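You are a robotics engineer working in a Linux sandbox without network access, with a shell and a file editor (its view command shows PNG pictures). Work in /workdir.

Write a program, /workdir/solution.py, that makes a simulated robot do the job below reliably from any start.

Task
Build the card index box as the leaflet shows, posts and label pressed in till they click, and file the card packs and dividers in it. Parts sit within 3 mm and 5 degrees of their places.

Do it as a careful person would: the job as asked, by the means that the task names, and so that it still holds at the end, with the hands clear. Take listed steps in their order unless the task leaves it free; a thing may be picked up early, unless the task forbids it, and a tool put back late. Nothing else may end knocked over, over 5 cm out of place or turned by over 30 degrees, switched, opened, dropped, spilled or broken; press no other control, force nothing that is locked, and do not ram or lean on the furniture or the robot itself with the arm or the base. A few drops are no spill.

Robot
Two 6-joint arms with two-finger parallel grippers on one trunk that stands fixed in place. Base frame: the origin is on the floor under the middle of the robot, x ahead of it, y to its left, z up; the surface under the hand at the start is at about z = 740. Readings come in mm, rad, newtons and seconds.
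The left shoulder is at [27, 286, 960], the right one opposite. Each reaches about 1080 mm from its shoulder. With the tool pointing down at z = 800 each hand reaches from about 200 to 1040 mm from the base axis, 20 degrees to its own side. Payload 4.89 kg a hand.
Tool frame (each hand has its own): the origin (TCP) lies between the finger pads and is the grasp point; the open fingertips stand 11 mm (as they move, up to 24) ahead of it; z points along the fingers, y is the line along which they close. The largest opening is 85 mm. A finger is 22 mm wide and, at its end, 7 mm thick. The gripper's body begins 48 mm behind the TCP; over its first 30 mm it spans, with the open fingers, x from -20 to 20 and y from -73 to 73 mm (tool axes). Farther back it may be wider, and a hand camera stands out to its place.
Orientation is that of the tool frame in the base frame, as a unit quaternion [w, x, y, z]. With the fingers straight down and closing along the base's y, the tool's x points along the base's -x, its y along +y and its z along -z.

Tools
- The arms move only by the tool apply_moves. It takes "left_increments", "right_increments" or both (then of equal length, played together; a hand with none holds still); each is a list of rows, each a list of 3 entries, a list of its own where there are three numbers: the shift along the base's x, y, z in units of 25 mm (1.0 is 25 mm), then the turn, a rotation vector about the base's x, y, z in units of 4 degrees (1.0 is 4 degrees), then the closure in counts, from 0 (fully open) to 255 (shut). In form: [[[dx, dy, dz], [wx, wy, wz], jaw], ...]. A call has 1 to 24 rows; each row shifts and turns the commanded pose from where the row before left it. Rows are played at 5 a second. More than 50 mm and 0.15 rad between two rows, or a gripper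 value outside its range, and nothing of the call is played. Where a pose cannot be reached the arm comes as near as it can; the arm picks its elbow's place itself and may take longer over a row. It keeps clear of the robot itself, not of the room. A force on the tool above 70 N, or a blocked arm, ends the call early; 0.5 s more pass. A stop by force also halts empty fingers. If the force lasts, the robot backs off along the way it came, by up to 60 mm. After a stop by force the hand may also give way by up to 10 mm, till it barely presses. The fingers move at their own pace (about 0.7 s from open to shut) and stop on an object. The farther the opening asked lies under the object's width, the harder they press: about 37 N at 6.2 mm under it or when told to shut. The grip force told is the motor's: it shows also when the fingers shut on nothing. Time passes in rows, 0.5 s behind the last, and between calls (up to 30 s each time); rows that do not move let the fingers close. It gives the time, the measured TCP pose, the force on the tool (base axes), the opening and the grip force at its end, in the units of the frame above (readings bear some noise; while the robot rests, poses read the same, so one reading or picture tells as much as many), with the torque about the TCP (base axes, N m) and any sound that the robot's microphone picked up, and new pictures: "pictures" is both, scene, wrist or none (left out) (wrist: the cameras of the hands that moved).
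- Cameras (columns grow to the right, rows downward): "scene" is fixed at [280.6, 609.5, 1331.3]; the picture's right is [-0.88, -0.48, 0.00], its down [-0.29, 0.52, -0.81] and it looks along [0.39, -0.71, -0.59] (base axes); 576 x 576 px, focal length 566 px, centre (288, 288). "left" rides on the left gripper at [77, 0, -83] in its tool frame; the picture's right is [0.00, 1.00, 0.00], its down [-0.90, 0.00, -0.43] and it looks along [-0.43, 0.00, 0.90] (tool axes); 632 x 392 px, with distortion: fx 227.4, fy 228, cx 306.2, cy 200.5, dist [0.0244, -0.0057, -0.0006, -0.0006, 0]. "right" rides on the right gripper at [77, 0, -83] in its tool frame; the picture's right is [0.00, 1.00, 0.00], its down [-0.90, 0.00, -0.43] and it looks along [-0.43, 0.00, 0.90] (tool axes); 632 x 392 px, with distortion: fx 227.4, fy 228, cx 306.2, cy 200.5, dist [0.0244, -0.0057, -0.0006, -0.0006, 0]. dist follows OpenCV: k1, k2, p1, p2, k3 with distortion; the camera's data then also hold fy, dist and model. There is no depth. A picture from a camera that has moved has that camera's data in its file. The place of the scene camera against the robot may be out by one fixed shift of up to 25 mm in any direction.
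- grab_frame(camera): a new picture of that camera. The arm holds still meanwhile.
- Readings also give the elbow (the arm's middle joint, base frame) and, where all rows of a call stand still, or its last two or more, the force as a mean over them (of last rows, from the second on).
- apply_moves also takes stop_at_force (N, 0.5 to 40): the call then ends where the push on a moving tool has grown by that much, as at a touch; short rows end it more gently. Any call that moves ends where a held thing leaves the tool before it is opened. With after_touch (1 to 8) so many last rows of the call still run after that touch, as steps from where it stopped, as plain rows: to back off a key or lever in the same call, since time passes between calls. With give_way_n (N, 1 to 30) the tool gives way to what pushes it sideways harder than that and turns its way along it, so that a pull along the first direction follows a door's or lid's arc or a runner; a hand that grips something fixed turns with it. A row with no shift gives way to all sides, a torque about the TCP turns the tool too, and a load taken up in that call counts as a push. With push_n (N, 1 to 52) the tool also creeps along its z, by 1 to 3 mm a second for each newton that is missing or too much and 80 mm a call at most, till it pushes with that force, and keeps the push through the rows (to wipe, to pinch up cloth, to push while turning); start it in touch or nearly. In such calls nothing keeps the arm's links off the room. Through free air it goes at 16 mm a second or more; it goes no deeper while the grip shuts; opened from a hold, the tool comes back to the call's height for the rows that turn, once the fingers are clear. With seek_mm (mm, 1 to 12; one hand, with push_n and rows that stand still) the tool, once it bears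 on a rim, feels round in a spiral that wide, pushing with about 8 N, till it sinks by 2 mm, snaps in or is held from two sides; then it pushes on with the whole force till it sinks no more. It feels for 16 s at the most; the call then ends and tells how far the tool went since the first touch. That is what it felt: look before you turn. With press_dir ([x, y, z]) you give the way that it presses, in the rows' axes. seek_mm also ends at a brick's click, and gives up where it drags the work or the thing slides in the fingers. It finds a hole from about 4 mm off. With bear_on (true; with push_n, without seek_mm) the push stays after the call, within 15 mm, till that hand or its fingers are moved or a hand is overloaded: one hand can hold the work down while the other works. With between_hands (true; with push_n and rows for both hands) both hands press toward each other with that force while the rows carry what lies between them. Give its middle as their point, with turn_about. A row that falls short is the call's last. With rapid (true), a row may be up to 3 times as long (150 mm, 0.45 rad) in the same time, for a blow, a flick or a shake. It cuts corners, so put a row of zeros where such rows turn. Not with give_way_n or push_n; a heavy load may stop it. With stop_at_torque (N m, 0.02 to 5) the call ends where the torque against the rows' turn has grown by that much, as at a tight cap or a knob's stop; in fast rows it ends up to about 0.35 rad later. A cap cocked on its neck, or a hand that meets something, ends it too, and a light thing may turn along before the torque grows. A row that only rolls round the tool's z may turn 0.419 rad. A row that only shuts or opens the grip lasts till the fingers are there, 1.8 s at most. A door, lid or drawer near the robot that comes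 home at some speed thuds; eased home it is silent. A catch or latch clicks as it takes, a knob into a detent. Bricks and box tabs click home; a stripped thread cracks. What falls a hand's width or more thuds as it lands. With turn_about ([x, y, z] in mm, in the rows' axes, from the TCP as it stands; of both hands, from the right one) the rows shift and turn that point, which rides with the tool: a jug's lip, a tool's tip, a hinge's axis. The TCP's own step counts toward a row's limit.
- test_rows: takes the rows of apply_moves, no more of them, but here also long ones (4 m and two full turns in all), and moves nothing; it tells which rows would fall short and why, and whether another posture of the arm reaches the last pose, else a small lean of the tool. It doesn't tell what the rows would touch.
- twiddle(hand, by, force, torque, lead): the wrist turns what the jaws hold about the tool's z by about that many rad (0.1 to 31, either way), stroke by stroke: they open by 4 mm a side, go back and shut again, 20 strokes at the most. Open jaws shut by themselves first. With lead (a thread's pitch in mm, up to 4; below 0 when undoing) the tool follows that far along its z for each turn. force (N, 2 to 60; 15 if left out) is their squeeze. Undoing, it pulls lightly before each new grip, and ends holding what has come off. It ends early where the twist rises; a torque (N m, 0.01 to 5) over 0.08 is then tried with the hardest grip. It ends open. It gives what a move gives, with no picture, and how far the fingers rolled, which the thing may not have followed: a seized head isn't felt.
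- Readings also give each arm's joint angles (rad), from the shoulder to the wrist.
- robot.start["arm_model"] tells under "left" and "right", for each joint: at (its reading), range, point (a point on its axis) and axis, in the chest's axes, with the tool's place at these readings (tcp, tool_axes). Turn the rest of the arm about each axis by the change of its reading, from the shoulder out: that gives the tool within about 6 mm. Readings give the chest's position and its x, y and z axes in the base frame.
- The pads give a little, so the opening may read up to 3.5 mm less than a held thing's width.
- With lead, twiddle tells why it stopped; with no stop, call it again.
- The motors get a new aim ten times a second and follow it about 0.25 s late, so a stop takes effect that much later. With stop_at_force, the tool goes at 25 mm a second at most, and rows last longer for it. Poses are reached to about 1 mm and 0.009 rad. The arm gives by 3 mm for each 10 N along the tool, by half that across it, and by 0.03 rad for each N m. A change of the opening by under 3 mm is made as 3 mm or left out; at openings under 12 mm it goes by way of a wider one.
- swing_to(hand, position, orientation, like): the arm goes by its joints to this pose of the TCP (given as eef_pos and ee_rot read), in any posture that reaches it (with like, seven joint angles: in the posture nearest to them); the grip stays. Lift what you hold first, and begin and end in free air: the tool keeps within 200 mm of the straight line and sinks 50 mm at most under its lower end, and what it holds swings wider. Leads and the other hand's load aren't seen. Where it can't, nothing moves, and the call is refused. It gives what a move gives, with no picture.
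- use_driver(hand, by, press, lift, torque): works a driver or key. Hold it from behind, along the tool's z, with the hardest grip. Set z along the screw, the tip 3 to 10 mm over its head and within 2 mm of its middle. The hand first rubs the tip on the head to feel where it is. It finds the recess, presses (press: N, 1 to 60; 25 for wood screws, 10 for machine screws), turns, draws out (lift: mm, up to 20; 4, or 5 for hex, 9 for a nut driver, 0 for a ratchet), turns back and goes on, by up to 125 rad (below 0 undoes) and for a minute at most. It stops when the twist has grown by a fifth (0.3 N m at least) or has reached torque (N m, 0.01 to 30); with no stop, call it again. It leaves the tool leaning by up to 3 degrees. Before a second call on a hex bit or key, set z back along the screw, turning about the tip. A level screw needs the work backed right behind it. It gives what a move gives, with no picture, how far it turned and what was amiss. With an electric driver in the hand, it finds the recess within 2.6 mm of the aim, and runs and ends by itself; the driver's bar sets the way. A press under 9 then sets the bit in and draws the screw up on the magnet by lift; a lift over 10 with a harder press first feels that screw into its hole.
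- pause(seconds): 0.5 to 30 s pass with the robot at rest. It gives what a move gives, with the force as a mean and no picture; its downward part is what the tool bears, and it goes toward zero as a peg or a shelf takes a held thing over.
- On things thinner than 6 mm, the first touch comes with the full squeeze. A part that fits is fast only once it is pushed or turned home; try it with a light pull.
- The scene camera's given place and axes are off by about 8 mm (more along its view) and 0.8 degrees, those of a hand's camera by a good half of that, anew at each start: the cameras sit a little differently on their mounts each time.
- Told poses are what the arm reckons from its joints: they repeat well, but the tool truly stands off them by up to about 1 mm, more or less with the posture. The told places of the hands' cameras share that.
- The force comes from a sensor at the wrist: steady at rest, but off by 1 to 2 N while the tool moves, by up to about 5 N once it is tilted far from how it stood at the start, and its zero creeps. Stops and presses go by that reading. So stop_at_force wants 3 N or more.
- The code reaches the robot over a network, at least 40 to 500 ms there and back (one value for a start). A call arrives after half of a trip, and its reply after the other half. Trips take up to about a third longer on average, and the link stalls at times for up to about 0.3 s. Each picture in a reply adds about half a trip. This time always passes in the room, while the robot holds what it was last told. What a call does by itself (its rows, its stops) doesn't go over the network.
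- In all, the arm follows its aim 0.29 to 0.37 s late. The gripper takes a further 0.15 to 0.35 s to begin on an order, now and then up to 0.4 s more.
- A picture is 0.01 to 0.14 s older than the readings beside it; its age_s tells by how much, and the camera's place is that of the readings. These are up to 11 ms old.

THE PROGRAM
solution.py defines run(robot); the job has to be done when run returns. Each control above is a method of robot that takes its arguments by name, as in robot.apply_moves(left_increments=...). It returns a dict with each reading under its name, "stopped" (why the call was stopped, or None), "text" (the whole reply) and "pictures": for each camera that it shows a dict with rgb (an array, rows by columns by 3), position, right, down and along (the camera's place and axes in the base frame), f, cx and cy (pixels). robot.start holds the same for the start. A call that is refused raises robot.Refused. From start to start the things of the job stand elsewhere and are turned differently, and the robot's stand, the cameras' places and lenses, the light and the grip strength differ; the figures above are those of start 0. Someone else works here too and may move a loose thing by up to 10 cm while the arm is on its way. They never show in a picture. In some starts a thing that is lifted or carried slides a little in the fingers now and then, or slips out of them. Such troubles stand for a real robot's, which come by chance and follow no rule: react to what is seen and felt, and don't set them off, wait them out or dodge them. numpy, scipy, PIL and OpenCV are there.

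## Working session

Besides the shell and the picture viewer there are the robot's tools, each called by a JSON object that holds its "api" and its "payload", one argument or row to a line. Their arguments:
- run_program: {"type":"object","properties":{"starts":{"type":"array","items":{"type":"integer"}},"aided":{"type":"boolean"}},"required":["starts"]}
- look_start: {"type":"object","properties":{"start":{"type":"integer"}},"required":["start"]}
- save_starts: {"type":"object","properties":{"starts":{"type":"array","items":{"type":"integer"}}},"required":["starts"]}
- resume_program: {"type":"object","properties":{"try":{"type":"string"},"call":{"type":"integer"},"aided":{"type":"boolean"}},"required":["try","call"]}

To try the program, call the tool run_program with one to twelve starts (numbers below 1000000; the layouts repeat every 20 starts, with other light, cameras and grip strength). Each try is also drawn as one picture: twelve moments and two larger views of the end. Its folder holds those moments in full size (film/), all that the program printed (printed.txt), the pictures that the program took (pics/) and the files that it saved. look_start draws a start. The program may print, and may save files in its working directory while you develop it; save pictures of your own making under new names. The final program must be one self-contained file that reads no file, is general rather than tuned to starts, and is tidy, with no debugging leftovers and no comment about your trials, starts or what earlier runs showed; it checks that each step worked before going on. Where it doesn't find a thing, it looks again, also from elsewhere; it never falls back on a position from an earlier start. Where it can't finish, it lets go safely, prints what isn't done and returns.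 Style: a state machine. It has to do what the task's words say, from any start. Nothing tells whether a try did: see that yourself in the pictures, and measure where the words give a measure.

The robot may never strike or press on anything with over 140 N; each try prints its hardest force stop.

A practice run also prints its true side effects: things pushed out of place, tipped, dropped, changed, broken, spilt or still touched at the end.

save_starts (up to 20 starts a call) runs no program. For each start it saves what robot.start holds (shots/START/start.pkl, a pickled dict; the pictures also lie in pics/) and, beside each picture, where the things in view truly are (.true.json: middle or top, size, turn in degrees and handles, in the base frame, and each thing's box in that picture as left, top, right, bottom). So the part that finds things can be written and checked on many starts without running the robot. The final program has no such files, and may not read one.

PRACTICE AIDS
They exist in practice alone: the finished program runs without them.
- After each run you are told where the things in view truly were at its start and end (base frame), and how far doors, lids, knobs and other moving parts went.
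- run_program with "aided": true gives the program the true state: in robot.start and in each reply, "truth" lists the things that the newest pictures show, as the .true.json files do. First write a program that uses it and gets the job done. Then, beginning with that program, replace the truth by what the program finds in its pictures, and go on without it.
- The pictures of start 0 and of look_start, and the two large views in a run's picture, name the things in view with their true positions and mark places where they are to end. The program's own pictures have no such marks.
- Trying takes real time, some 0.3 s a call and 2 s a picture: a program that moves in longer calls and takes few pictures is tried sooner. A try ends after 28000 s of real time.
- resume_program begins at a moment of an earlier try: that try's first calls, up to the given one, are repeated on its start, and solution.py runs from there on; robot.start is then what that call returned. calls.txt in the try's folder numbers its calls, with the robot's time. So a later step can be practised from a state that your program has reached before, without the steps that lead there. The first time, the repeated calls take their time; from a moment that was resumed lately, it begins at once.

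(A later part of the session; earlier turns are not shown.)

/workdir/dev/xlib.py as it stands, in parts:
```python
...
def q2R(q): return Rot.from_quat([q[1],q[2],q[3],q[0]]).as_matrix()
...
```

View /workdir/pics/a.png

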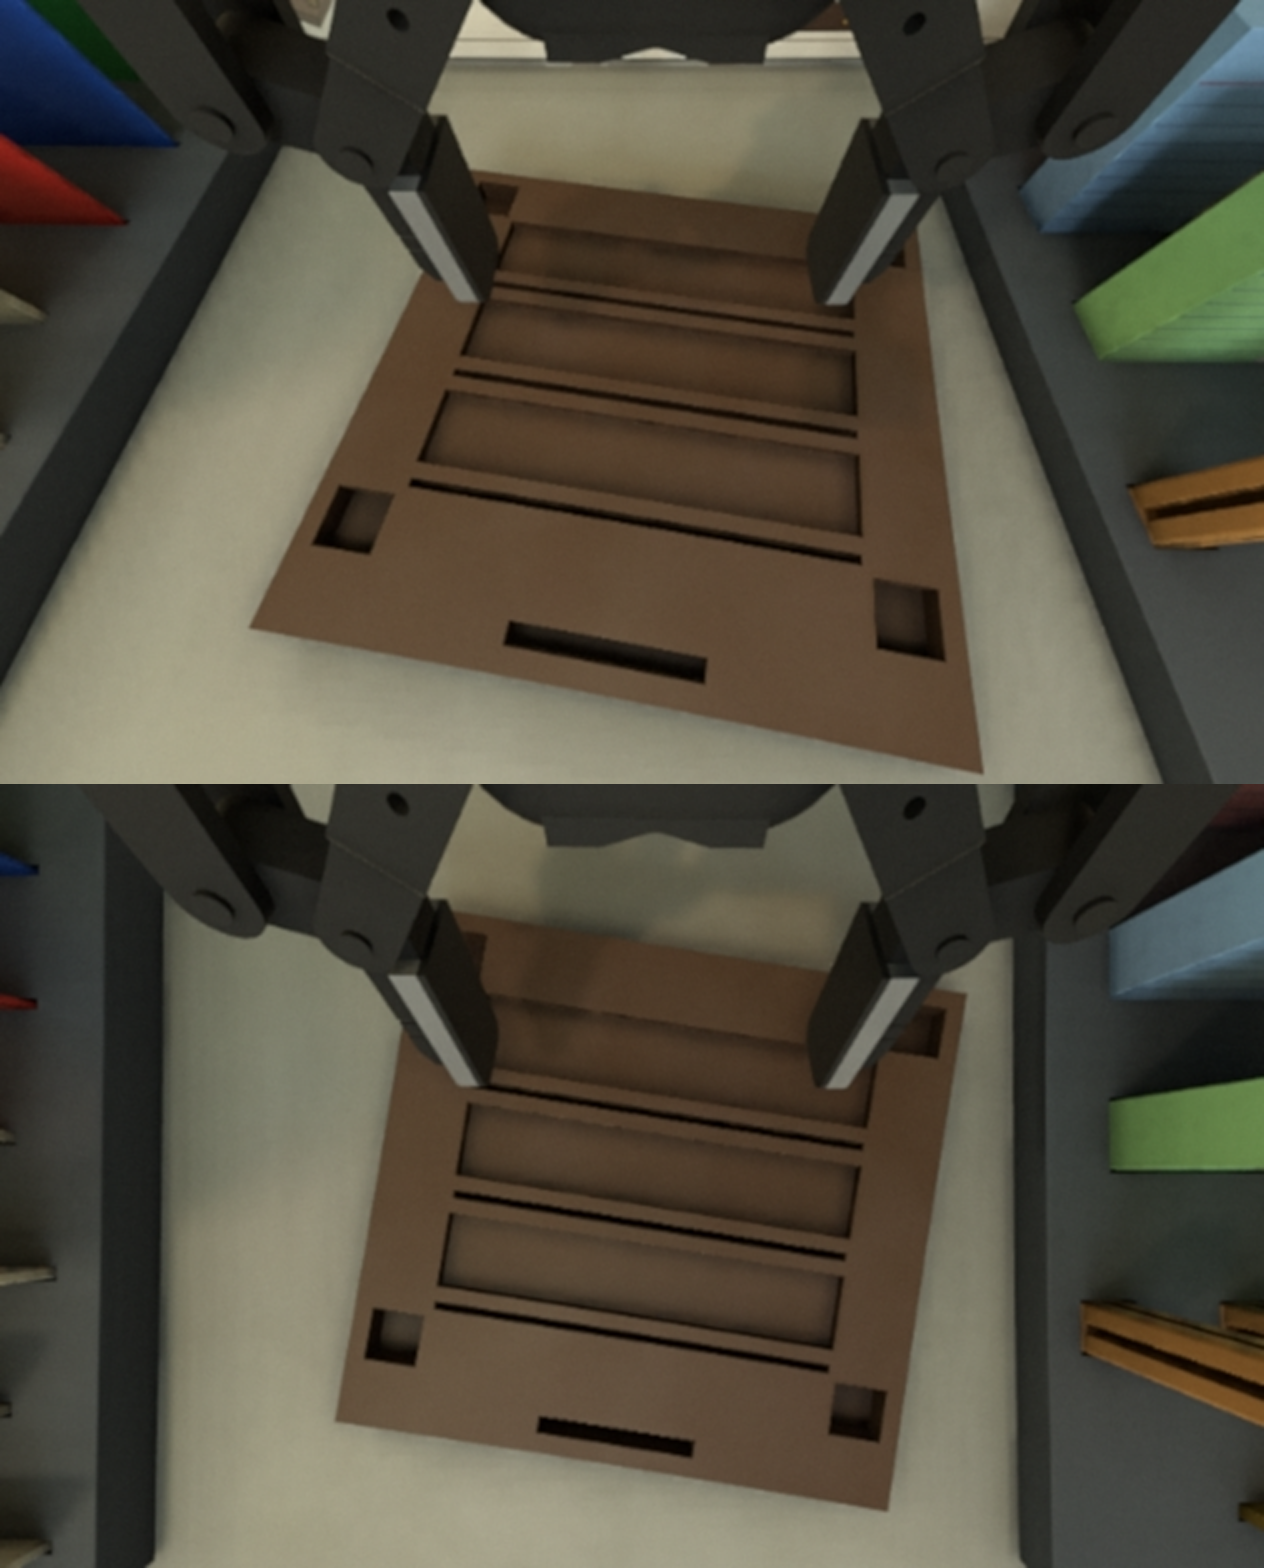

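View /workdir/pics/b.png

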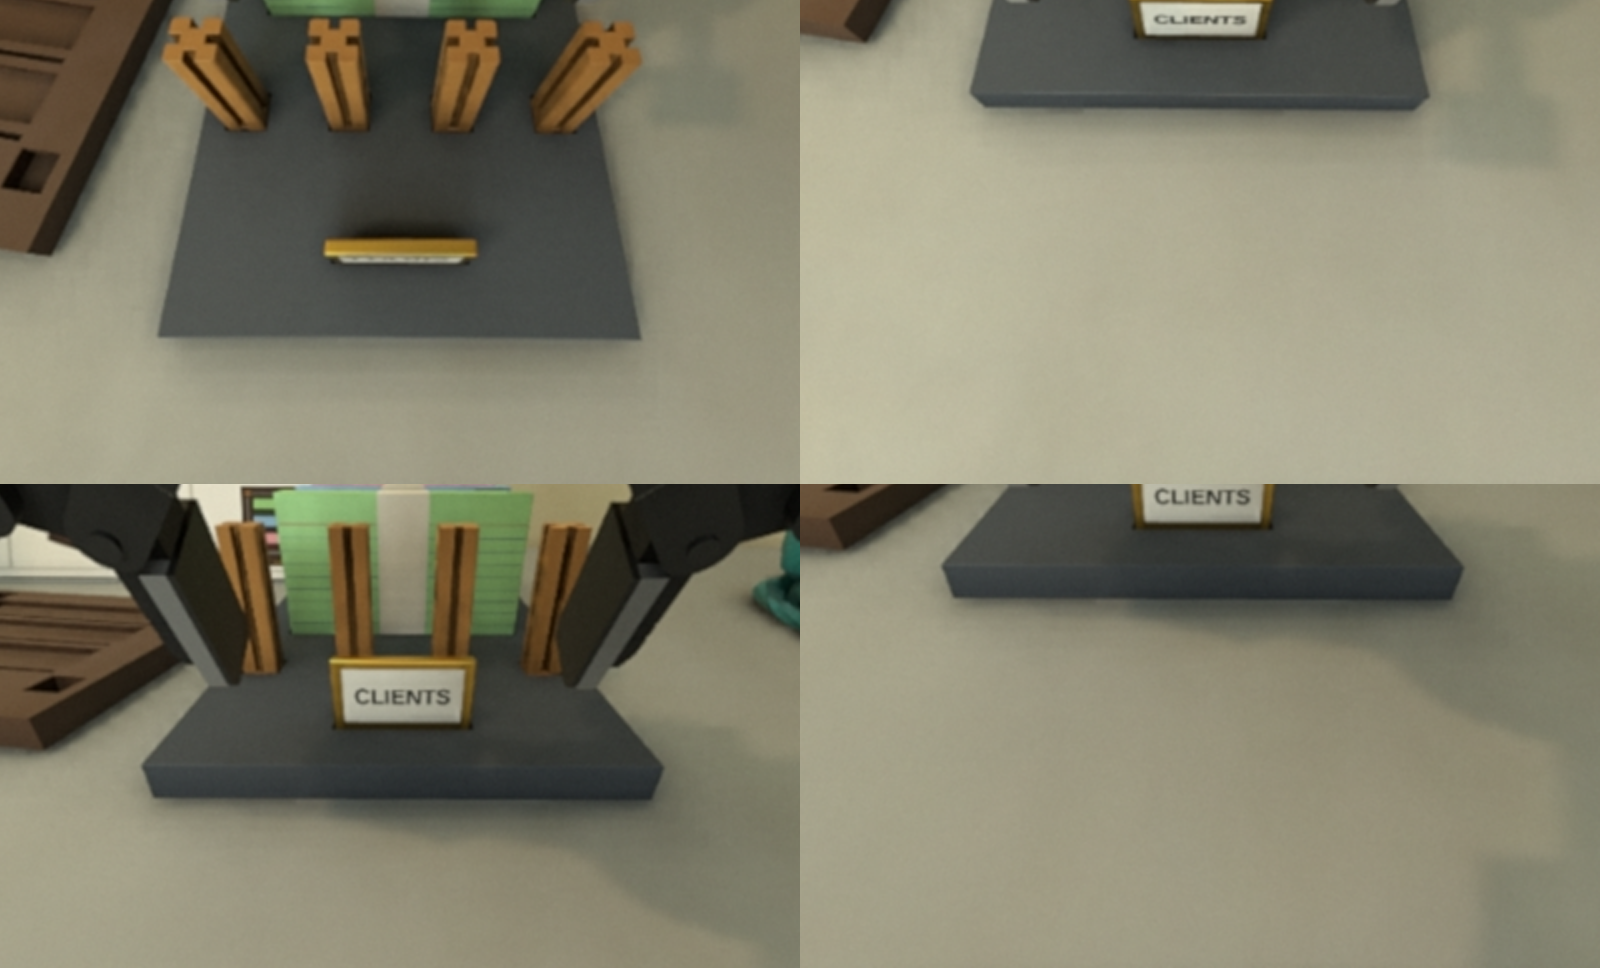

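View /workdir/pics/c.png

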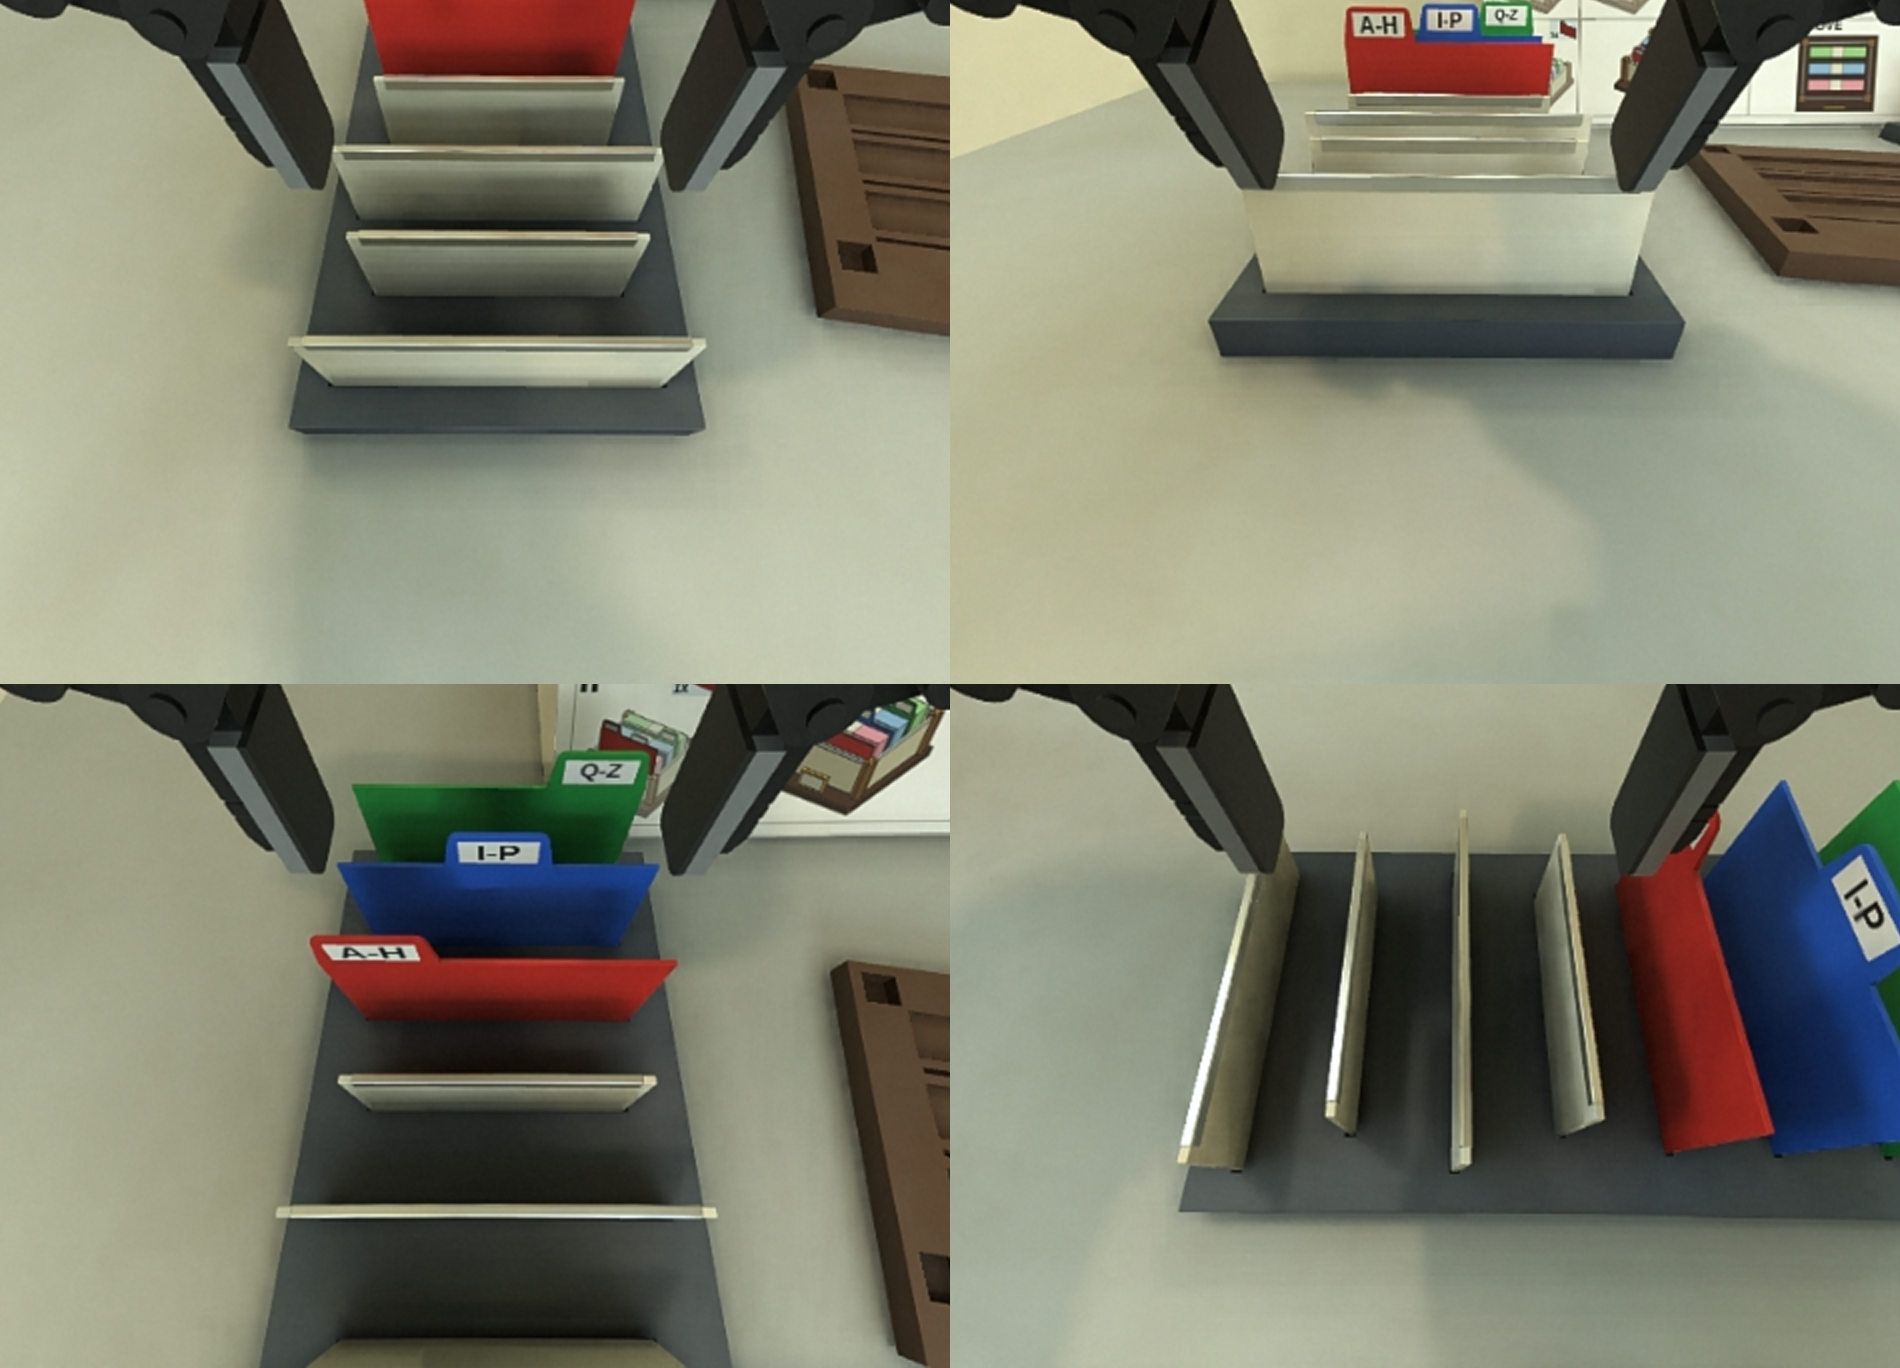

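```bash
cd /workdir; cat > dev/cam.py <<'EOF'
import numpy as np, cv2
def KD(p): return np.array([[p['f'],0,p['cx']],[0,p.get('fy',p['f']),p['cy']],[0,0,1.]]), np.array(p.get('dist',np.zeros(5)),float)
def RT(p):
    R=np.array([p['right'],p['down'],p['along']],float); u,s,vt=np.linalg.svd(R); R=u@vt
    return R,np.array(p['position'],float)
def proj(p,P,R=None,c=None):
    if R is None: R,c=RT(p)
    K,D=KD(p)
    return cv2.projectPoints(np.asarray(P,float).reshape(-1,3),cv2.Rodrigues(R)[0],-R@c,K,D)[0].reshape(-1,2)
EOF
python3 -c "
import pickle,cv2,numpy as np,sys
sys.path.insert(0,'dev')
from cam import *
for s in range(6):
    d=pickle.load(open(f'shots/{s}/start.pkl','rb'))
    for h in ('left','right'):
        p=d['pictures'][h]; print(s,h,p['f'],p['fy'],p['cx'],p['cy'],p['dist'],p['position']-d[h+'_eef_pos'],p['along'])
L=pickle.load(open('runs/003_start9/log.pkl','rb'))
p=L[10][2]['pictures']['right']
print(L[10][2]['truth'][:2])
# approx corners in upside-down 2x picture
def cv(u,v): return (631-(u-0.5)/2,391-(v-0.5)/2)
uv=np.array([cv(337,1421-784),cv(888,1510-784),cv(966,994-784)])
a=np.radians(-99); ex=np.array([np.cos(a),np.sin(a),0]); ey=np.array([-np.sin(a),np.cos(a),0])
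c=np.array([634,-2,756.])
P=np.array([c-89*ex-83.5*ey,c+89*ex-83.5*ey,c+89*ex+83.5*ey])
print(proj(p,P),uv)
K,D=KD(p); R,C=RT(p)
n,rv,tv=cv2.solveP3P(P,uv,K,D,cv2.SOLVEPNP_P3P)
best=min(range(n),key=lambda i:np.linalg.norm(cv2.Rodrigues(rv[i])[0]-R))
R2=cv2.Rodrigues(rv[best])[0]; C2=-R2.T@tv[best].ravel(); print(C,C2,cv2.Rodrigues(R2@R.T)[0].ravel())
S=8
xs=np.arange(-95*S,95*S)/S; ys=np.arange(90*S,-90*S,-1)/S
X,Y=np.meshgrid(xs,ys); W=c+X[...,None]*ex+Y[...,None]*ey
m=proj(p,W,R2,C2).reshape(X.shape+(2,)).astype(np.float32)
im=cv2.remap(p['rgb'],m[...,0],m[...,1],cv2.INTER_CUBIC)
im=np.clip(im*2.0,0,255).astype(np.uint8)
for x in range(-90,91,10):
    cv2.line(im,((x+95)*S,0),((x+95)*S,20),(255,0,0)); cv2.putText(im,str(x),((x+95)*S,35),0,0.5,(255,0,0))
for y in range(-80,81,10):
    cv2.line(im,(0,(90-y)*S),(20,(90-y)*S),(255,0,0)); cv2.putText(im,str(y),(22,(90-y)*S),0,0.5,(255,0,0))
cv2.imwrite('pics/a.png',im[:,:,::-1])
"
```

```text
0 left 227.4 228.0 306.2 200.5 [ 0.0244 -0.0057 -0.0006 -0.0006  0.    ] [-77.3   0.2  82.8] [ 4.314e-01 -5.000e-04 -9.021e-01]
0 right 227.4 228.0 306.2 200.5 [ 0.0244 -0.0057 -0.0006 -0.0006  0.    ] [-76.5   0.3  82.7] [ 0.4301 -0.     -0.9028]
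1 left 227.4 228.0 306.2 200.5 [ 0.0244 -0.0057 -0.0006 -0.0006  0.    ] [-76.7   0.1  82.6] [ 0.4316 -0.0018 -0.9021]
1 right 227.4 228.0 306.2 200.5 [ 0.0244 -0.0057 -0.0006 -0.0006  0.    ] [-77.1  -0.5  82.6] [ 0.4311  0.001  -0.9023]
2 left 227.4 228.0 306.2 200.5 [ 0.0244 -0.0057 -0.0006 -0.0006  0.    ] [-76.7   0.3  82.7] [ 4.304e-01 -3.000e-04 -9.027e-01]
2 right 227.4 228.0 306.2 200.5 [ 0.0244 -0.0057 -0.0006 -0.0006  0.    ] [-76.7  -0.6  82.6] [ 4.301e-01  7.000e-04 -9.027e-01]
3 left 227.4 228.0 306.2 200.5 [ 0.0244 -0.0057 -0.0006 -0.0006  0.    ] [-77.6  -0.1  82.7] [ 0.4312  0.0014 -0.9023]
3 right 227.4 228.0 306.2 200.5 [ 0.0244 -0.0057 -0.0006 -0.0006  0.    ] [-76.9   0.4  82.8] [ 0.4318  0.0011 -0.9019]
4 left 227.4 228.0 306.2 200.5 [ 0.0244 -0.0057 -0.0006 -0.0006  0.    ] [-77.2  -0.3  82.8] [ 4.296e-01  4.000e-04 -9.030e-01]
4 right 227.4 228.0 306.2 200.5 [ 0.0244 -0.0057 -0.0006 -0.0006  0.    ] [-77.2   0.1  82.8] [ 0.4296  0.0019 -0.903 ]
5 left 227.4 228.0 306.2 200.5 [ 0.0244 -0.0057 -0.0006 -0.0006  0.    ] [-76.8   0.7  82. ] [ 0.4306 -0.0022 -0.9026]
5 right 227.4 228.0 306.2 200.5 [ 0.0244 -0.0057 -0.0006 -0.0006  0.    ] [-76.6  -0.4  82.6] [ 4.316e-01 -4.000e-04 -9.021e-01]
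[{'name': 'index box base', 'centre': [634.0, -2.0, 748.0], 'size': [178.0, 167.0, 16.0], 'yaw': -99.0, 'tilt': 0, 'foot_top_z': [740.0, 756.0]}, {'name': 'long box panel', 'centre': [530.0, 255.0, 775.0], 'size': [141.0, 3.0, 58.0], 'yaw': -90.0, 'tilt': 2, 'foot_top_z': [746.0, 804.0]}]
[[469.90247088  67.7511895 ]
 [182.24586013  22.47521153]
 [141.72044729 293.08185296]] [[462.75  72.75]
 [187.25  28.25]
 [148.25 286.25]]
[645.7  -1.9 897.7] [ 6.45498957e+02 -4.85660762e-01  9.04368191e+02] [0.00653391 0.00382015 0.00580338]
```

View /workdir/pics/a.png

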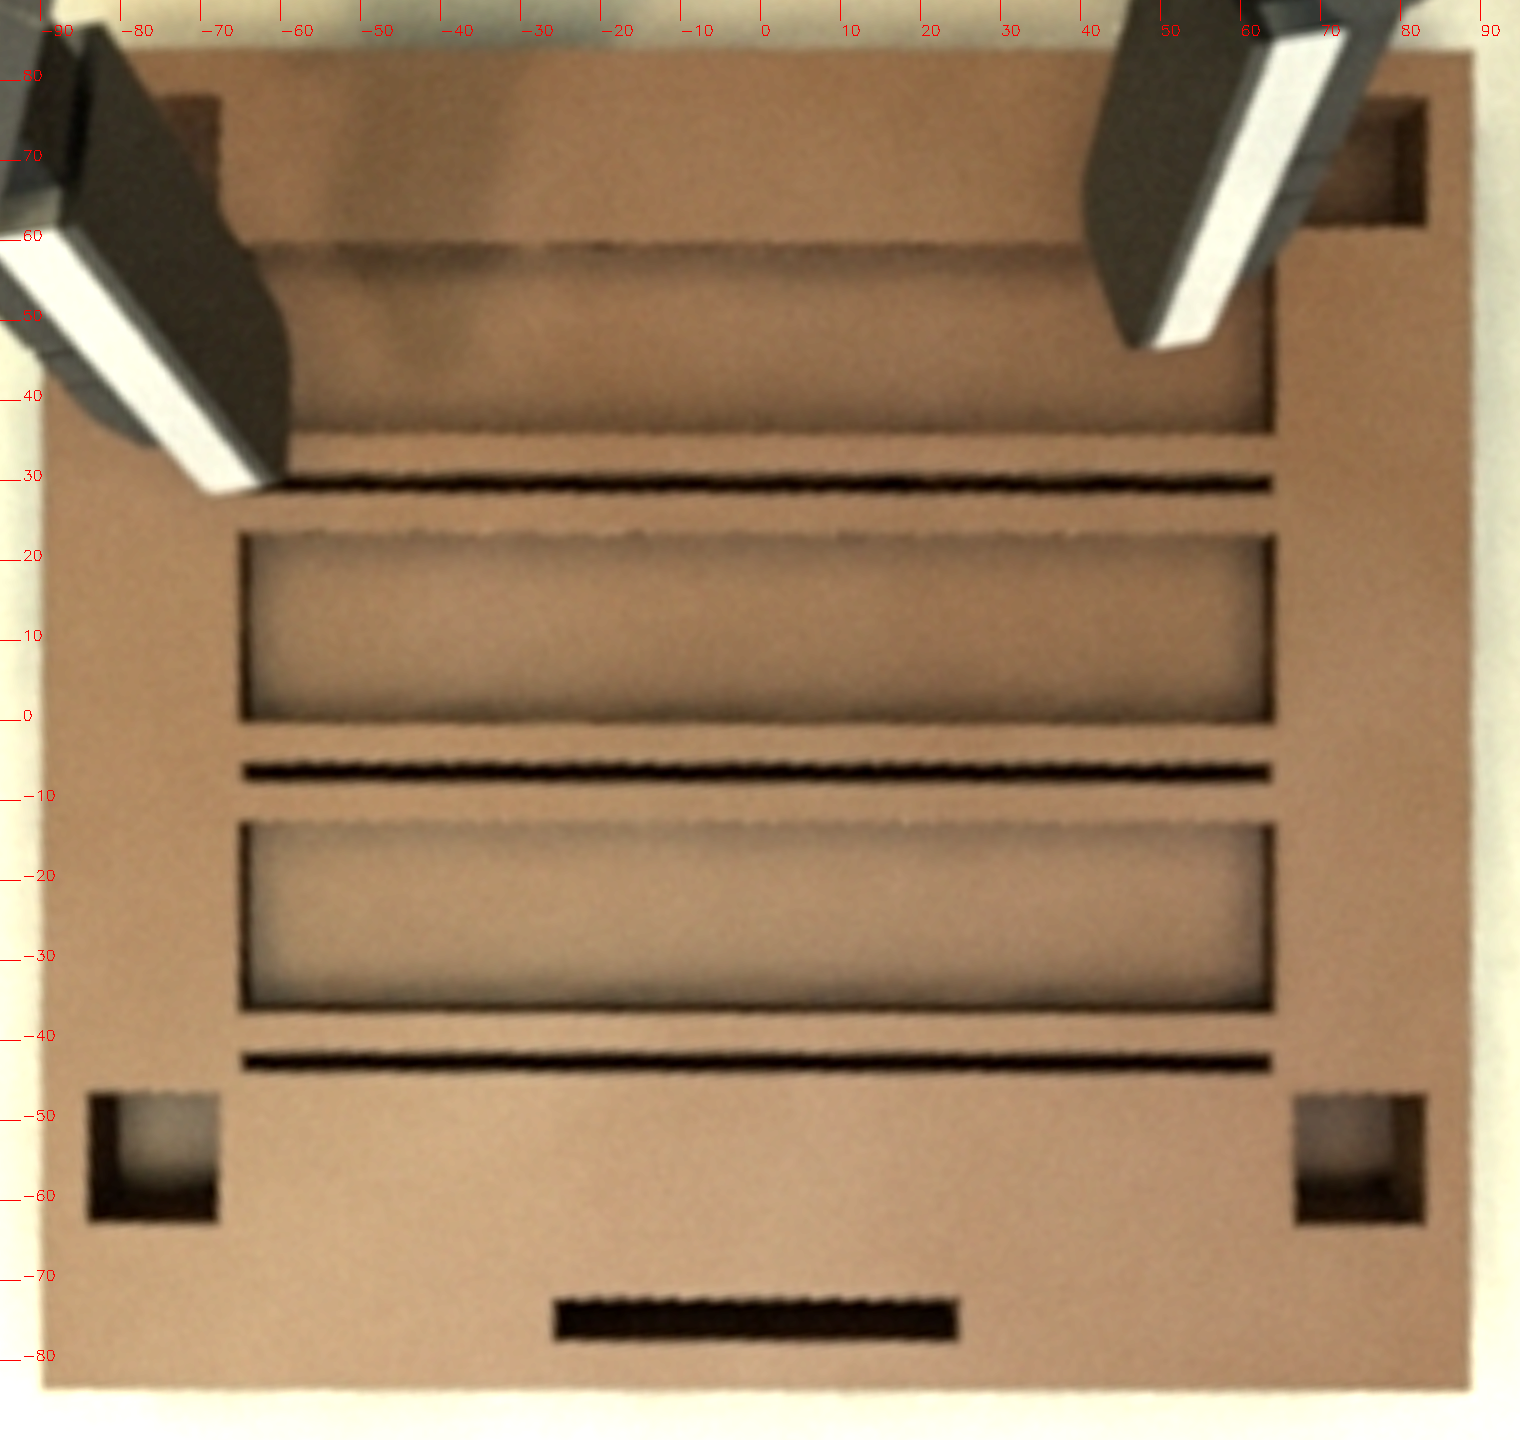

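```bash
cd /workdir; python3 -c "
import pickle,cv2,numpy as np,sys
sys.path.insert(0,'dev')
from cam import *; from xlib import *
np.set_printoptions(precision=4,suppress=True,linewidth=200)
L=pickle.load(open('runs/003_start9/log.pkl','rb'))
for n,h,o,last in L:
    p=o['pictures'][h]; R,c=RT(p); Rt=q2R(last[h+'_ee_rot']); t=np.array(last[h+'_eef_pos'])
    print(n,h,t,Rt.T@(c-t),Rot.from_matrix(Rt.T@R.T@np.array([[0,1,0],[-.9025,0,-.4307],[-.4307,0,.9025]])).as_rotvec(),p['age_s'],np.array(last[h+'_wrist_force']))
for s in range(20):
    d=pickle.load(open(f'shots/{s}/start.pkl','rb'))
    for h in ('left','right'):
        p=d['pictures'][h]; R,c=RT(p); Rt=q2R(d[h+'_ee_rot']); t=np.array(d[h+'_eef_pos'])
        print(s,h,Rt.T@(c-t),Rot.from_matrix(Rt.T@R.T@np.array([[0,1,0],[-.9025,0,-.4307],[-.4307,0,.9025]])).as_rotvec(),p['f'],p['cx'],p['cy'],p['dist'][0],p['rgb'].shape)
"
```

```text
leaf850_-120 right [ 770.6 -119.9  849.3] [ 77.181    0.1826 -82.7536] [-0.0008 -0.0018 -0.001 ] 0.041 [ 1.5 -0.2 -0.5]
leaf850_0 right [769.9   0.2 849.7] [ 76.6227   0.7388 -83.3694] [-0.0008 -0.0005  0.0002] 0.025 [ 2.4 -0.5 -0.8]
leaf850_120 right [769.5 119.6 850.4] [ 76.9404   0.2257 -82.5117] [-0.0008 -0.0006  0.0002] 0.032 [ 2.1  0.4 -0.5]
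leaf930_-120 right [ 805.4 -118.9  929.6] [ 76.8809   0.1471 -82.6988] [-0.0005  0.0006 -0.0015] 0.046 [ 2.1  0.5 -0.7]
leaf930_0 right [805.4  -1.3 930.4] [ 76.5858   0.4286 -82.7598] [-0.0007  0.0007 -0.0013] 0.047 [ 2.6  0.6 -0.6]
leaf930_120 right [804.6 120.2 929.9] [ 77.0076  -0.2322 -82.3238] [-0.004  -0.0022  0.0003] 0.024 [2.4 0.4 0.5]
leaf1010_-120 right [ 840.5 -119.3 1009.7] [ 77.303    0.2925 -82.7394] [-0.0005 -0.0015 -0.0008] 0.041 [ 2.7  0.2 -0.9]
leaf1010_0 right [ 839.7    0.3 1010. ] [ 76.7422   0.3497 -82.9749] [-0.0016 -0.0007 -0.0008] 0.025 [ 1.5  0.  -1.2]
leaf1010_120 right [ 840.1  119.8 1010.5] [ 76.9917   0.3302 -82.5321] [-0.0037 -0.0005 -0.0008] 0.026 [ 2.1  0.2 -0.6]
base right [650.   -1.9 800. ] [ 76.631    0.069  -82.5951] [-0.0015 -0.0011 -0.0015] 0.037 [ 0.8 -1.8  0.2]
base right [679.8  -1.8 790.7] [ 76.5471  -0.1329 -82.1727] [ 0.      0.0008 -0.0006] 0.05 [-0.3 -0.3 -0.9]
posts right [ 600.  -214.5  849.6] [ 76.7311   0.3548 -82.8969] [-0.002  -0.0015  0.    ] 0.035 [ 0.4 -0.3 -0.4]
posts right [ 520.2 -215.3  819.6] [ 76.5336   0.3221 -82.8549] [-0.0007  0.0016  0.    ] 0.045 [ 1.7 -1.1  0.5]
posts right [ 500.3 -215.1  800.5] [ 77.2269   1.0328 -83.0852] [ 0.0005 -0.0007  0.0004] 0.046 [1.5 0.3 0. ]
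panels left [559.7 254.9 870.3] [ 77.3656   0.3656 -82.7449] [ 0.0024 -0.0018 -0.0004] 0.028 [ 0.  -0.1  0.1]
panels left [490.7 255.3 829.5] [ 77.4285  -0.1195 -82.7427] [ 0.     -0.0006 -0.001 ] 0.028 [ 1.6 -0.2 -0.8]
div left [700.  255.2 888.7] [ 76.9027  -0.421  -83.6396] [-0.0004 -0.0006 -0.0015] 0.039 [-0.1  0.2 -0.5]
div left [649.9 255.1 881. ] [ 76.8747  -0.2123 -83.0646] [-0.0008  0.001  -0.0003] 0.02 [ 1.6 -0.5 -0.9]
div left [609.4 255.8 871.1] [ 77.4169   0.1687 -82.3911] [ 0.0011 -0.0002 -0.0023] 0.047 [ 0.7 -0.3 -0.3]
0 left [ 77.3   0.2 -82.8] [ 0.0009 -0.0008 -0.0007] 227.4 306.2 200.5 0.0244 (392, 632, 3)
0 right [ 76.6652   0.3    -82.5468] [-0.     -0.0013  0.0001] 227.4 306.2 200.5 0.0244 (392, 632, 3)
1 left [ 76.7   0.1 -82.6] [ 0.0019 -0.001   0.0002] 227.4 306.2 200.5 0.0244 (392, 632, 3)
1 right [ 77.1007  -0.1806 -82.6007] [ 0.0013 -0.0004  0.0013] 227.4 306.2 200.5 0.0244 (392, 632, 3)
2 left [ 76.7   0.3 -82.7] [0.0002 0.0004 0.0002] 227.4 306.2 200.5 0.0244 (392, 632, 3)
2 right [ 76.7  -0.6 -82.6] [-0.0005  0.0006 -0.0005] 227.4 306.2 200.5 0.0244 (392, 632, 3)
3 left [ 77.6  -0.1 -82.7] [-0.0007 -0.0005 -0.0018] 227.4 306.2 200.5 0.0244 (392, 632, 3)
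3 right [ 76.9006   0.2462 -82.8   ] [-0.0012 -0.0013 -0.002 ] 227.4 306.2 200.5 0.0244 (392, 632, 3)
4 left [ 77.2  -0.3 -82.8] [-0.0008  0.0012  0.0008] 227.4 306.2 200.5 0.0244 (392, 632, 3)
4 right [ 77.1996   0.2544 -82.8   ] [-0.0012  0.0012  0.0001] 227.4 306.2 200.5 0.0244 (392, 632, 3)
5 left [ 76.8      0.536  -82.0012] [0.     0.0001 0.0007] 227.4 306.2 200.5 0.0244 (392, 632, 3)
5 right [ 76.4337  -0.553  -82.753 ] [-0.0003  0.001  -0.0005] 227.4 306.2 200.5 0.0244 (392, 632, 3)
6 left [ 76.8008  -0.3464 -82.9   ] [ 0.0013 -0.0008  0.0012] 227.4 306.2 200.5 0.0244 (392, 632, 3)
6 right [ 77.4   0.  -82.8] [0.0008 0.0001 0.0001] 227.4 306.2 200.5 0.0244 (392, 632, 3)
7 left [ 76.4  -0.8 -82.8] [ 0.0007 -0.0003 -0.0005] 227.4 306.2 200.5 0.0244 (392, 632, 3)
7 right [ 77.3992   0.3894 -82.7008] [ 0.0013 -0.0011  0.0011] 227.4 306.2 200.5 0.0244 (392, 632, 3)
8 left [ 77.3006  -0.2454 -82.5   ] [-0.0001 -0.001   0.0015] 227.4 306.2 200.5 0.0244 (392, 632, 3)
8 right [ 76.8   0.6 -82.6] [ 0.0002 -0.0002  0.0002] 227.4 306.2 200.5 0.0244 (392, 632, 3)
9 left [ 76.9  -0.4 -82.9] [ 0.0005  0.0004 -0.0003] 227.4 306.2 200.5 0.0244 (392, 632, 3)
9 right [ 76.8   0.3 -82.9] [ 0.0002  0.0001 -0.001 ] 227.4 306.2 200.5 0.0244 (392, 632, 3)
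10 left [ 76.3002  -0.0474 -82.7   ] [-0.0012  0.002   0.0013] 227.4 306.2 200.5 0.0244 (392, 632, 3)
10 right [ 77.   -0.2 -82.7] [-0.0009  0.002   0.0006] 227.4 306.2 200.5 0.0244 (392, 632, 3)
11 left [ 77.3  -0.2 -82.6] [0.0019 0.0004 0.0007] 227.4 306.2 200.5 0.0244 (392, 632, 3)
11 right [ 76.9      0.3652 -82.5994] [ 0.0017 -0.0003  0.0009] 227.4 306.2 200.5 0.0244 (392, 632, 3)
12 left [ 77.3   0.3 -82.9] [ 0.0002  0.0016 -0.0012] 227.4 306.2 200.5 0.0244 (392, 632, 3)
12 right [ 76.4996   0.253  -82.4   ] [0.0004 0.0025 0.001 ] 227.4 306.2 200.5 0.0244 (392, 632, 3)
13 left [ 76.5992   0.4532 -82.8   ] [-0.0011  0.0012 -0.0001] 227.4 306.2 200.5 0.0244 (392, 632, 3)
13 right [ 76.9355  -0.5115 -82.853 ] [-0.0003  0.0019 -0.0004] 227.4 306.2 200.5 0.0244 (392, 632, 3)
14 left [ 76.9     -0.6652 -82.5988] [-0.0009  0.0015  0.0005] 227.4 306.2 200.5 0.0244 (392, 632, 3)
14 right [ 77.1   0.4 -82.5] [0.0001 0.0014 0.0002] 227.4 306.2 200.5 0.0244 (392, 632, 3)
15 left [ 77.2332  -0.9772 -82.6882] [-0.0003 -0.0032  0.0013] 227.4 306.2 200.5 0.0244 (392, 632, 3)
15 right [ 77.3   0.3 -82.3] [ 0.0013 -0.0021  0.0024] 227.4 306.2 200.5 0.0244 (392, 632, 3)
16 left [ 76.9335   0.554  -82.854 ] [0.0006 0.0011 0.0002] 227.4 306.2 200.5 0.0244 (392, 632, 3)
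16 right [ 76.3005  -0.0822 -82.6005] [ 0.0009 -0.      0.0009] 227.4 306.2 200.5 0.0244 (392, 632, 3)
17 left [ 77.166   -0.7    -82.9458] [-0.0019  0.0012 -0.0006] 227.4 306.2 200.5 0.0244 (392, 632, 3)
17 right [ 77.2661   0.3456 -82.5456] [-0.002   0.     -0.0005] 227.4 306.2 200.5 0.0244 (392, 632, 3)
18 left [ 77.   -0.6 -82.7] [ 0.0007 -0.0017  0.0004] 227.4 306.2 200.5 0.0244 (392, 632, 3)
18 right [ 77.3994   0.3548 -82.6   ] [ 0.001  -0.0013  0.0015] 227.4 306.2 200.5 0.0244 (392, 632, 3)
19 left [ 76.4   0.  -82.6] [ 0.0013 -0.0013 -0.0019] 227.4 306.2 200.5 0.0244 (392, 632, 3)
19 right [ 77.3  -0.4 -82.3] [ 0.0006 -0.0011 -0.0013] 227.4 306.2 200.5 0.0244 (392, 632, 3)
```

```bash
cd /workdir; cat > dev/xlib.py <<'EOF'
import numpy as np, pickle, time
from scipy.spatial.transform import Rotation as Rot
np.set_printoptions(precision=3,suppress=True,linewidth=200)
DOWN=np.array([[-1.,0,0],[0,1,0],[0,0,-1]])
def Rz(d): return Rot.from_euler('z',d,degrees=True).as_matrix()
def Ry(d): return Rot.from_euler('y',d,degrees=True).as_matrix()
def Rx(d): return Rot.from_euler('x',d,degrees=True).as_matrix()
def q2R(q): return Rot.from_quat([q[1],q[2],q[3],q[0]]).as_matrix()
class X:
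    def __init__(s,robot):
        s.r=robot; s.last=robot.start; s.jaw={'left':0,'right':0}; s.log=[]
        s.cmd={h:s.pose(h) for h in s.jaw}
    def pose(s,h): return np.array(s.last[h+'_eef_pos'],float),q2R(s.last[h+'_ee_rot'])
    def rows(s,h,p,R,step=40,astep=0.13,jaw=None,n=None):
        p0,R0=s.cmd[h]
        d=np.array(p,float)-p0; w=Rot.from_matrix(R@R0.T).as_rotvec()
        if n is None: n=int(max(1,np.ceil(np.linalg.norm(d)/step),np.ceil(np.linalg.norm(w)/astep)))
        if jaw is not None: s.jaw[h]=jaw
        s.cmd[h]=(np.array(p,float),R)
        return [[list(d/n/25),list(np.degrees(w)/n/4),s.jaw[h]] for _ in range(n)]
    def still(s,h,n): return [[[0,0,0],[0,0,0],s.jaw[h]] for _ in range(n)]
    def play(s,h,rows,**kw):
        for i in range(0,len(rows),24):
            s.last=s.r.apply_moves(**{h+'_increments':rows[i:i+24]},**kw)
            if s.last['stopped']: print('STOP',s.last['stopped']); break
        return s.last
    def go(s,h,p,R,step=40,jaw=None,wait=0,**kw):
        return s.play(h,s.rows(h,p,R,step,jaw=jaw)+s.still(h,wait),**kw)
    def shot(s,cam,name):
        o=s.r.grab_frame(camera=cam)
        s.log.append((name,cam,o,s.last,dict(s.cmd)))
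        return o
    def save(s,fn='log.pkl'): pickle.dump(s.log,open(fn,'wb'))
EOF
cat dev/xlib.py > solution.py; cat >> solution.py <<'EOF'
def run(robot):
    x=X(robot); rng=np.random.default_rng(0)
    x.go('left',[550,400,1050],DOWN)
    h='right'
    x.go(h,[640,0,950],DOWN)
    def rep(n):
        p,R=x.pose(h); print(n,x.cmd[h][0],p-x.cmd[h][0],Rot.from_matrix(R@x.cmd[h][1].T).as_rotvec()*1000,x.last[h+'_wrist_force'])
    for k in range(14):
        x.go(h,np.array([670,0,830])+rng.uniform(-15,15,3)*(k%2),DOWN,wait=2); rep(k); x.shot(h,'t')
        if k==2:
            for j in range(3):
                x.last=robot.pause(seconds=1); rep('pause'); x.shot(h,'t')
            for j in range(3):
                x.play(h,x.still(h,2)); rep('still'); x.shot(h,'t')
    c=np.array([634,-2,0.])
    for yaw,tilt,z,off in [(0,0,830,35),(45,0,830,35),(90,0,850,35),(135,0,850,35),(90,20,850,35),(0,20,830,35),(0,0,900,50),(-45,0,850,35),(-90,0,850,35),(-135,0,850,35),(-90,20,850,35),(-90,-20,870,0),(0,-20,850,0)]:
        x.go(h,c+[0,0,z]+Rz(yaw)@[off,0,0],Rz(yaw)@Ry(tilt)@DOWN,wait=2); rep((yaw,tilt)); x.shot(h,'r')
    x.save()
EOF
```

```text
(no output)
```

{"api": "run_program", "payload": {
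  "starts": [9]
}}

```text
start 9: the program ran to its end; ended at 84 s after 68 calls; force stops 0; side effects: none; picture: runs/004_start9/film.png
truly, at the start (base frame, mm): index box base middle [634.0, -2.0, 748.0], turned -99.0 degrees; long box panel middle [530.0, 255.0, 775.0], turned -90.0 degrees; short box panel middle [572.0, 255.0, 775.0], turned -90.0 degrees; long box panel middle [614.0, 255.0, 775.0], turned -90.0 degrees; short box panel middle [656.0, 255.0, 775.0], turned -90.0 degrees; red divider middle [695.0, 255.0, 795.0], turned -90.0 degrees; blue divider middle [737.0, 255.0, 795.0], turned -90.0 degrees; green divider middle [779.0, 255.0, 795.0], turned -90.0 degrees; pink card pack middle [769.0, -215.0, 784.0], turned -90.0 degrees; blue card pack middle [713.0, -215.0, 784.0], turned -90.0 degrees; green card pack middle [657.0, -215.0, 784.0], turned -90.0 degrees; grooved corner post middle [595.0, -149.0, 780.0], turned -90.0 degrees; grooved corner post middle [595.0, -193.0, 780.0], turned -90.0 degrees; grooved corner post middle [595.0, -237.0, 780.0], turned -90.0 degrees; grooved corner post middle [595.0, -281.0, 780.0], turned -90.0 degrees; brass label holder middle [537.0, -215.0, 763.0], turned -90.0 degrees
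truly, at the end (base frame, mm): index box base middle [704.0, 39.0, 748.0], turned -104.0 degrees; long box panel middle [530.0, 255.0, 775.0], turned -90.0 degrees; short box panel middle [572.0, 255.0, 775.0], turned -90.0 degrees; long box panel middle [614.0, 255.0, 775.0], turned -90.0 degrees; short box panel middle [656.0, 255.0, 775.0], turned -90.0 degrees; red divider middle [695.0, 255.0, 795.0], turned -90.0 degrees; blue divider middle [737.0, 255.0, 795.0], turned -90.0 degrees; green divider middle [779.0, 255.0, 795.0], turned -90.0 degrees; pink card pack middle [769.0, -215.0, 784.0], turned -90.0 degrees; blue card pack middle [713.0, -215.0, 784.0], turned -90.0 degrees; green card pack middle [657.0, -215.0, 784.0], turned -90.0 degrees; grooved corner post middle [595.0, -149.0, 780.0], turned -90.0 degrees; grooved corner post middle [595.0, -193.0, 780.0], turned -90.0 degrees; grooved corner post middle [595.0, -237.0, 780.0], turned -90.0 degrees; grooved corner post middle [595.0, -281.0, 780.0], turned -90.0 degrees; brass label holder middle [537.0, -215.0, 763.0], turned -90.0 degrees
0. 0. 0.] [0.0, -0.9, 0.4]
1 [655.496   9.398 842.383] [ 0.004 -0.398  0.617] [0. 0. 0.] [0.6, -0.1, -0.1]
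2 [670.   0. 830.] [ 0.6 -0.5  0.3] [0. 0. 0.] [1.0, -0.2, -0.1]
pause [670.   0. 830.] [ 0.6 -0.5  0.3] [0. 0. 0.] [0.8, -0.2, -0.4]
pause [670.   0. 830.] [ 0.6 -0.5  0.4] [0. 0. 0.] [1.2, -0.1, -0.3]
pause [670.   0. 830.] [ 0.6 -0.5  0.4] [0. 0. 0.] [1.0, -0.2, 0.0]
still [670.   0. 830.] [ 0.6 -0.5  0.4] [0. 0. 0.] [1.3, -0.6, -0.3]
still [670.   0. 830.] [ 0.6 -0.5  0.3] [0. 0. 0.] [1.2, -0.3, -0.4]
still [670.   0. 830.] [ 0.6 -0.5  0.3] [0. 0. 0.] [1.3, -0.4, -0.4]
3 [683.052   9.476 815.082] [ 0.548 -0.776  0.018] [0. 0. 0.] [-0.1, -1.0, -0.2]
4 [670.   0. 830.] [ 0.2 -0.5  0.3] [0. 0. 0.] [0.6, -0.3, 0.1]
5 [660.27   10.895 831.244] [ 0.33  -0.495  0.156] [0. 0. 0.] [0.6, -1.1, 0.5]
6 [670.   0. 830.] [ 0.4 -0.3  0.3] [0. 0. 0.] [0.8, 0.0, 0.0]
7 [658.728   5.119 834.416] [ 0.572 -0.519  0.084] [0. 0. 0.] [0.7, -0.1, -0.3]
8 [670.   0. 830.] [0.4 0.  0.5] [0. 0. 0.] [1.3, -1.1, 0.3]
9 [684.425   5.566 834.514] [ 0.075 -0.766  0.386] [0. 0. 0.] [0.0, -1.2, -0.4]
10 [670.   0. 830.] [ 0.2 -0.4  0.7] [0. 0. 0.] [1.1, -0.9, 0.0]
11 [676.645   0.761 824.307] [ 0.355 -0.561  0.093] [0. 0. 0.] [0.3, -1.1, -0.1]
12 [670.   0. 830.] [ 0.7 -0.2  0.5] [0. 0. 0.] [0.6, -0.2, 0.2]
13 [665.734   2.146 824.656] [ 0.266 -0.346  0.144] [0. 0. 0.] [1.0, -0.7, -0.3]
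(0, 0) [669.  -2. 830.] [ 0.3 -0.8  0.6] [0. 0. 0.] [0.2, -0.5, -0.7]
(45, 0) [658.749  22.749 830.   ] [ 0.451 -0.749  0.   ] [0.    0.    0.493] [1.0, -0.8, 0.0]
(90, 0) [634.  33. 850.] [ 0.1 -0.4  0.8] [ 1.414 -1.414 -2.829] [0.5, -1.0, -0.6]
(135, 0) [609.251  22.749 850.   ] [ 0.549 -0.649  0.6  ] [ 3.695 -1.53  -0.493] [0.6, -0.9, -0.7]
(90, 20) [634.  33. 850.] [ 0.4 -0.5  0.7] [ 2.505 -0.     0.   ] [-0.3, -2.7, 1.3]
(0, 20) [669.  -2. 830.] [ 0.5 -0.7  1.3] [ 0.695 -1.343  3.939] [-0.4, -1.3, 0.1]
(0, 0) [684.  -2. 900.] [ 0.1 -0.5  1.4] [2. 0. 4.] [1.3, -0.5, 0.2]
(-45, 0) [658.749 -26.749 850.   ] [ 0.551 -0.151  1.3  ] [ 1.847 -0.765  3.967] [0.8, -1.3, 0.0]
(-90, 0) [634. -37. 850.] [ 0.7 -0.8  1.1] [ 1.413 -1.413  1.413] [0.9, -0.3, 0.0]
(-135, 0) [609.251 -26.749 850.   ] [ 1.149 -0.251  1.2  ] [-0.317 -4.458  2.339] [0.5, -0.8, 0.7]
(-90, 20) [634. -37. 850.] [ 0.4 -0.7  1.1] [-0.868 -4.423  0.656] [1.2, 0.6, -1.2]
(-90, -20) [634.  -2. 870.] [ 0.4 -0.5  1.6] [-3.556  0.983  5.572] [0.2, -2.8, 1.3]
(0, -20) [634.  -2. 850.] [ 0.9 -1.   1.5] [-3.939  1.343 -0.695] [1.1, -0.1, -0.3]
```

```bash
cd /workdir; python3 -c "
import pickle,cv2,numpy as np
L=pickle.load(open('runs/004_start9/log.pkl','rb'))
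ims=[l[2]['pictures'][l[1]]['rgb'][::2,::2] for l in L]
while len(ims)%6: ims.append(ims[0]*0)
cv2.imwrite('pics/a.png',np.vstack([np.hstack(ims[i:i+6]) for i in range(0,len(ims),6)])[:,:,::-1])
"; head -5 runs/004_start9/printed.txt
```

```text
0 [670.   0. 830.] [ 0.4 -0.4  0.2] [0. 0. 0.] [0.0, -0.9, 0.4]
1 [655.496   9.398 842.383] [ 0.004 -0.398  0.617] [0. 0. 0.] [0.6, -0.1, -0.1]
2 [670.   0. 830.] [ 0.6 -0.5  0.3] [0. 0. 0.] [1.0, -0.2, -0.1]
pause [670.   0. 830.] [ 0.6 -0.5  0.3] [0. 0. 0.] [0.8, -0.2, -0.4]
pause [670.   0. 830.] [ 0.6 -0.5  0.4] [0. 0. 0.] [1.2, -0.1, -0.3]
```

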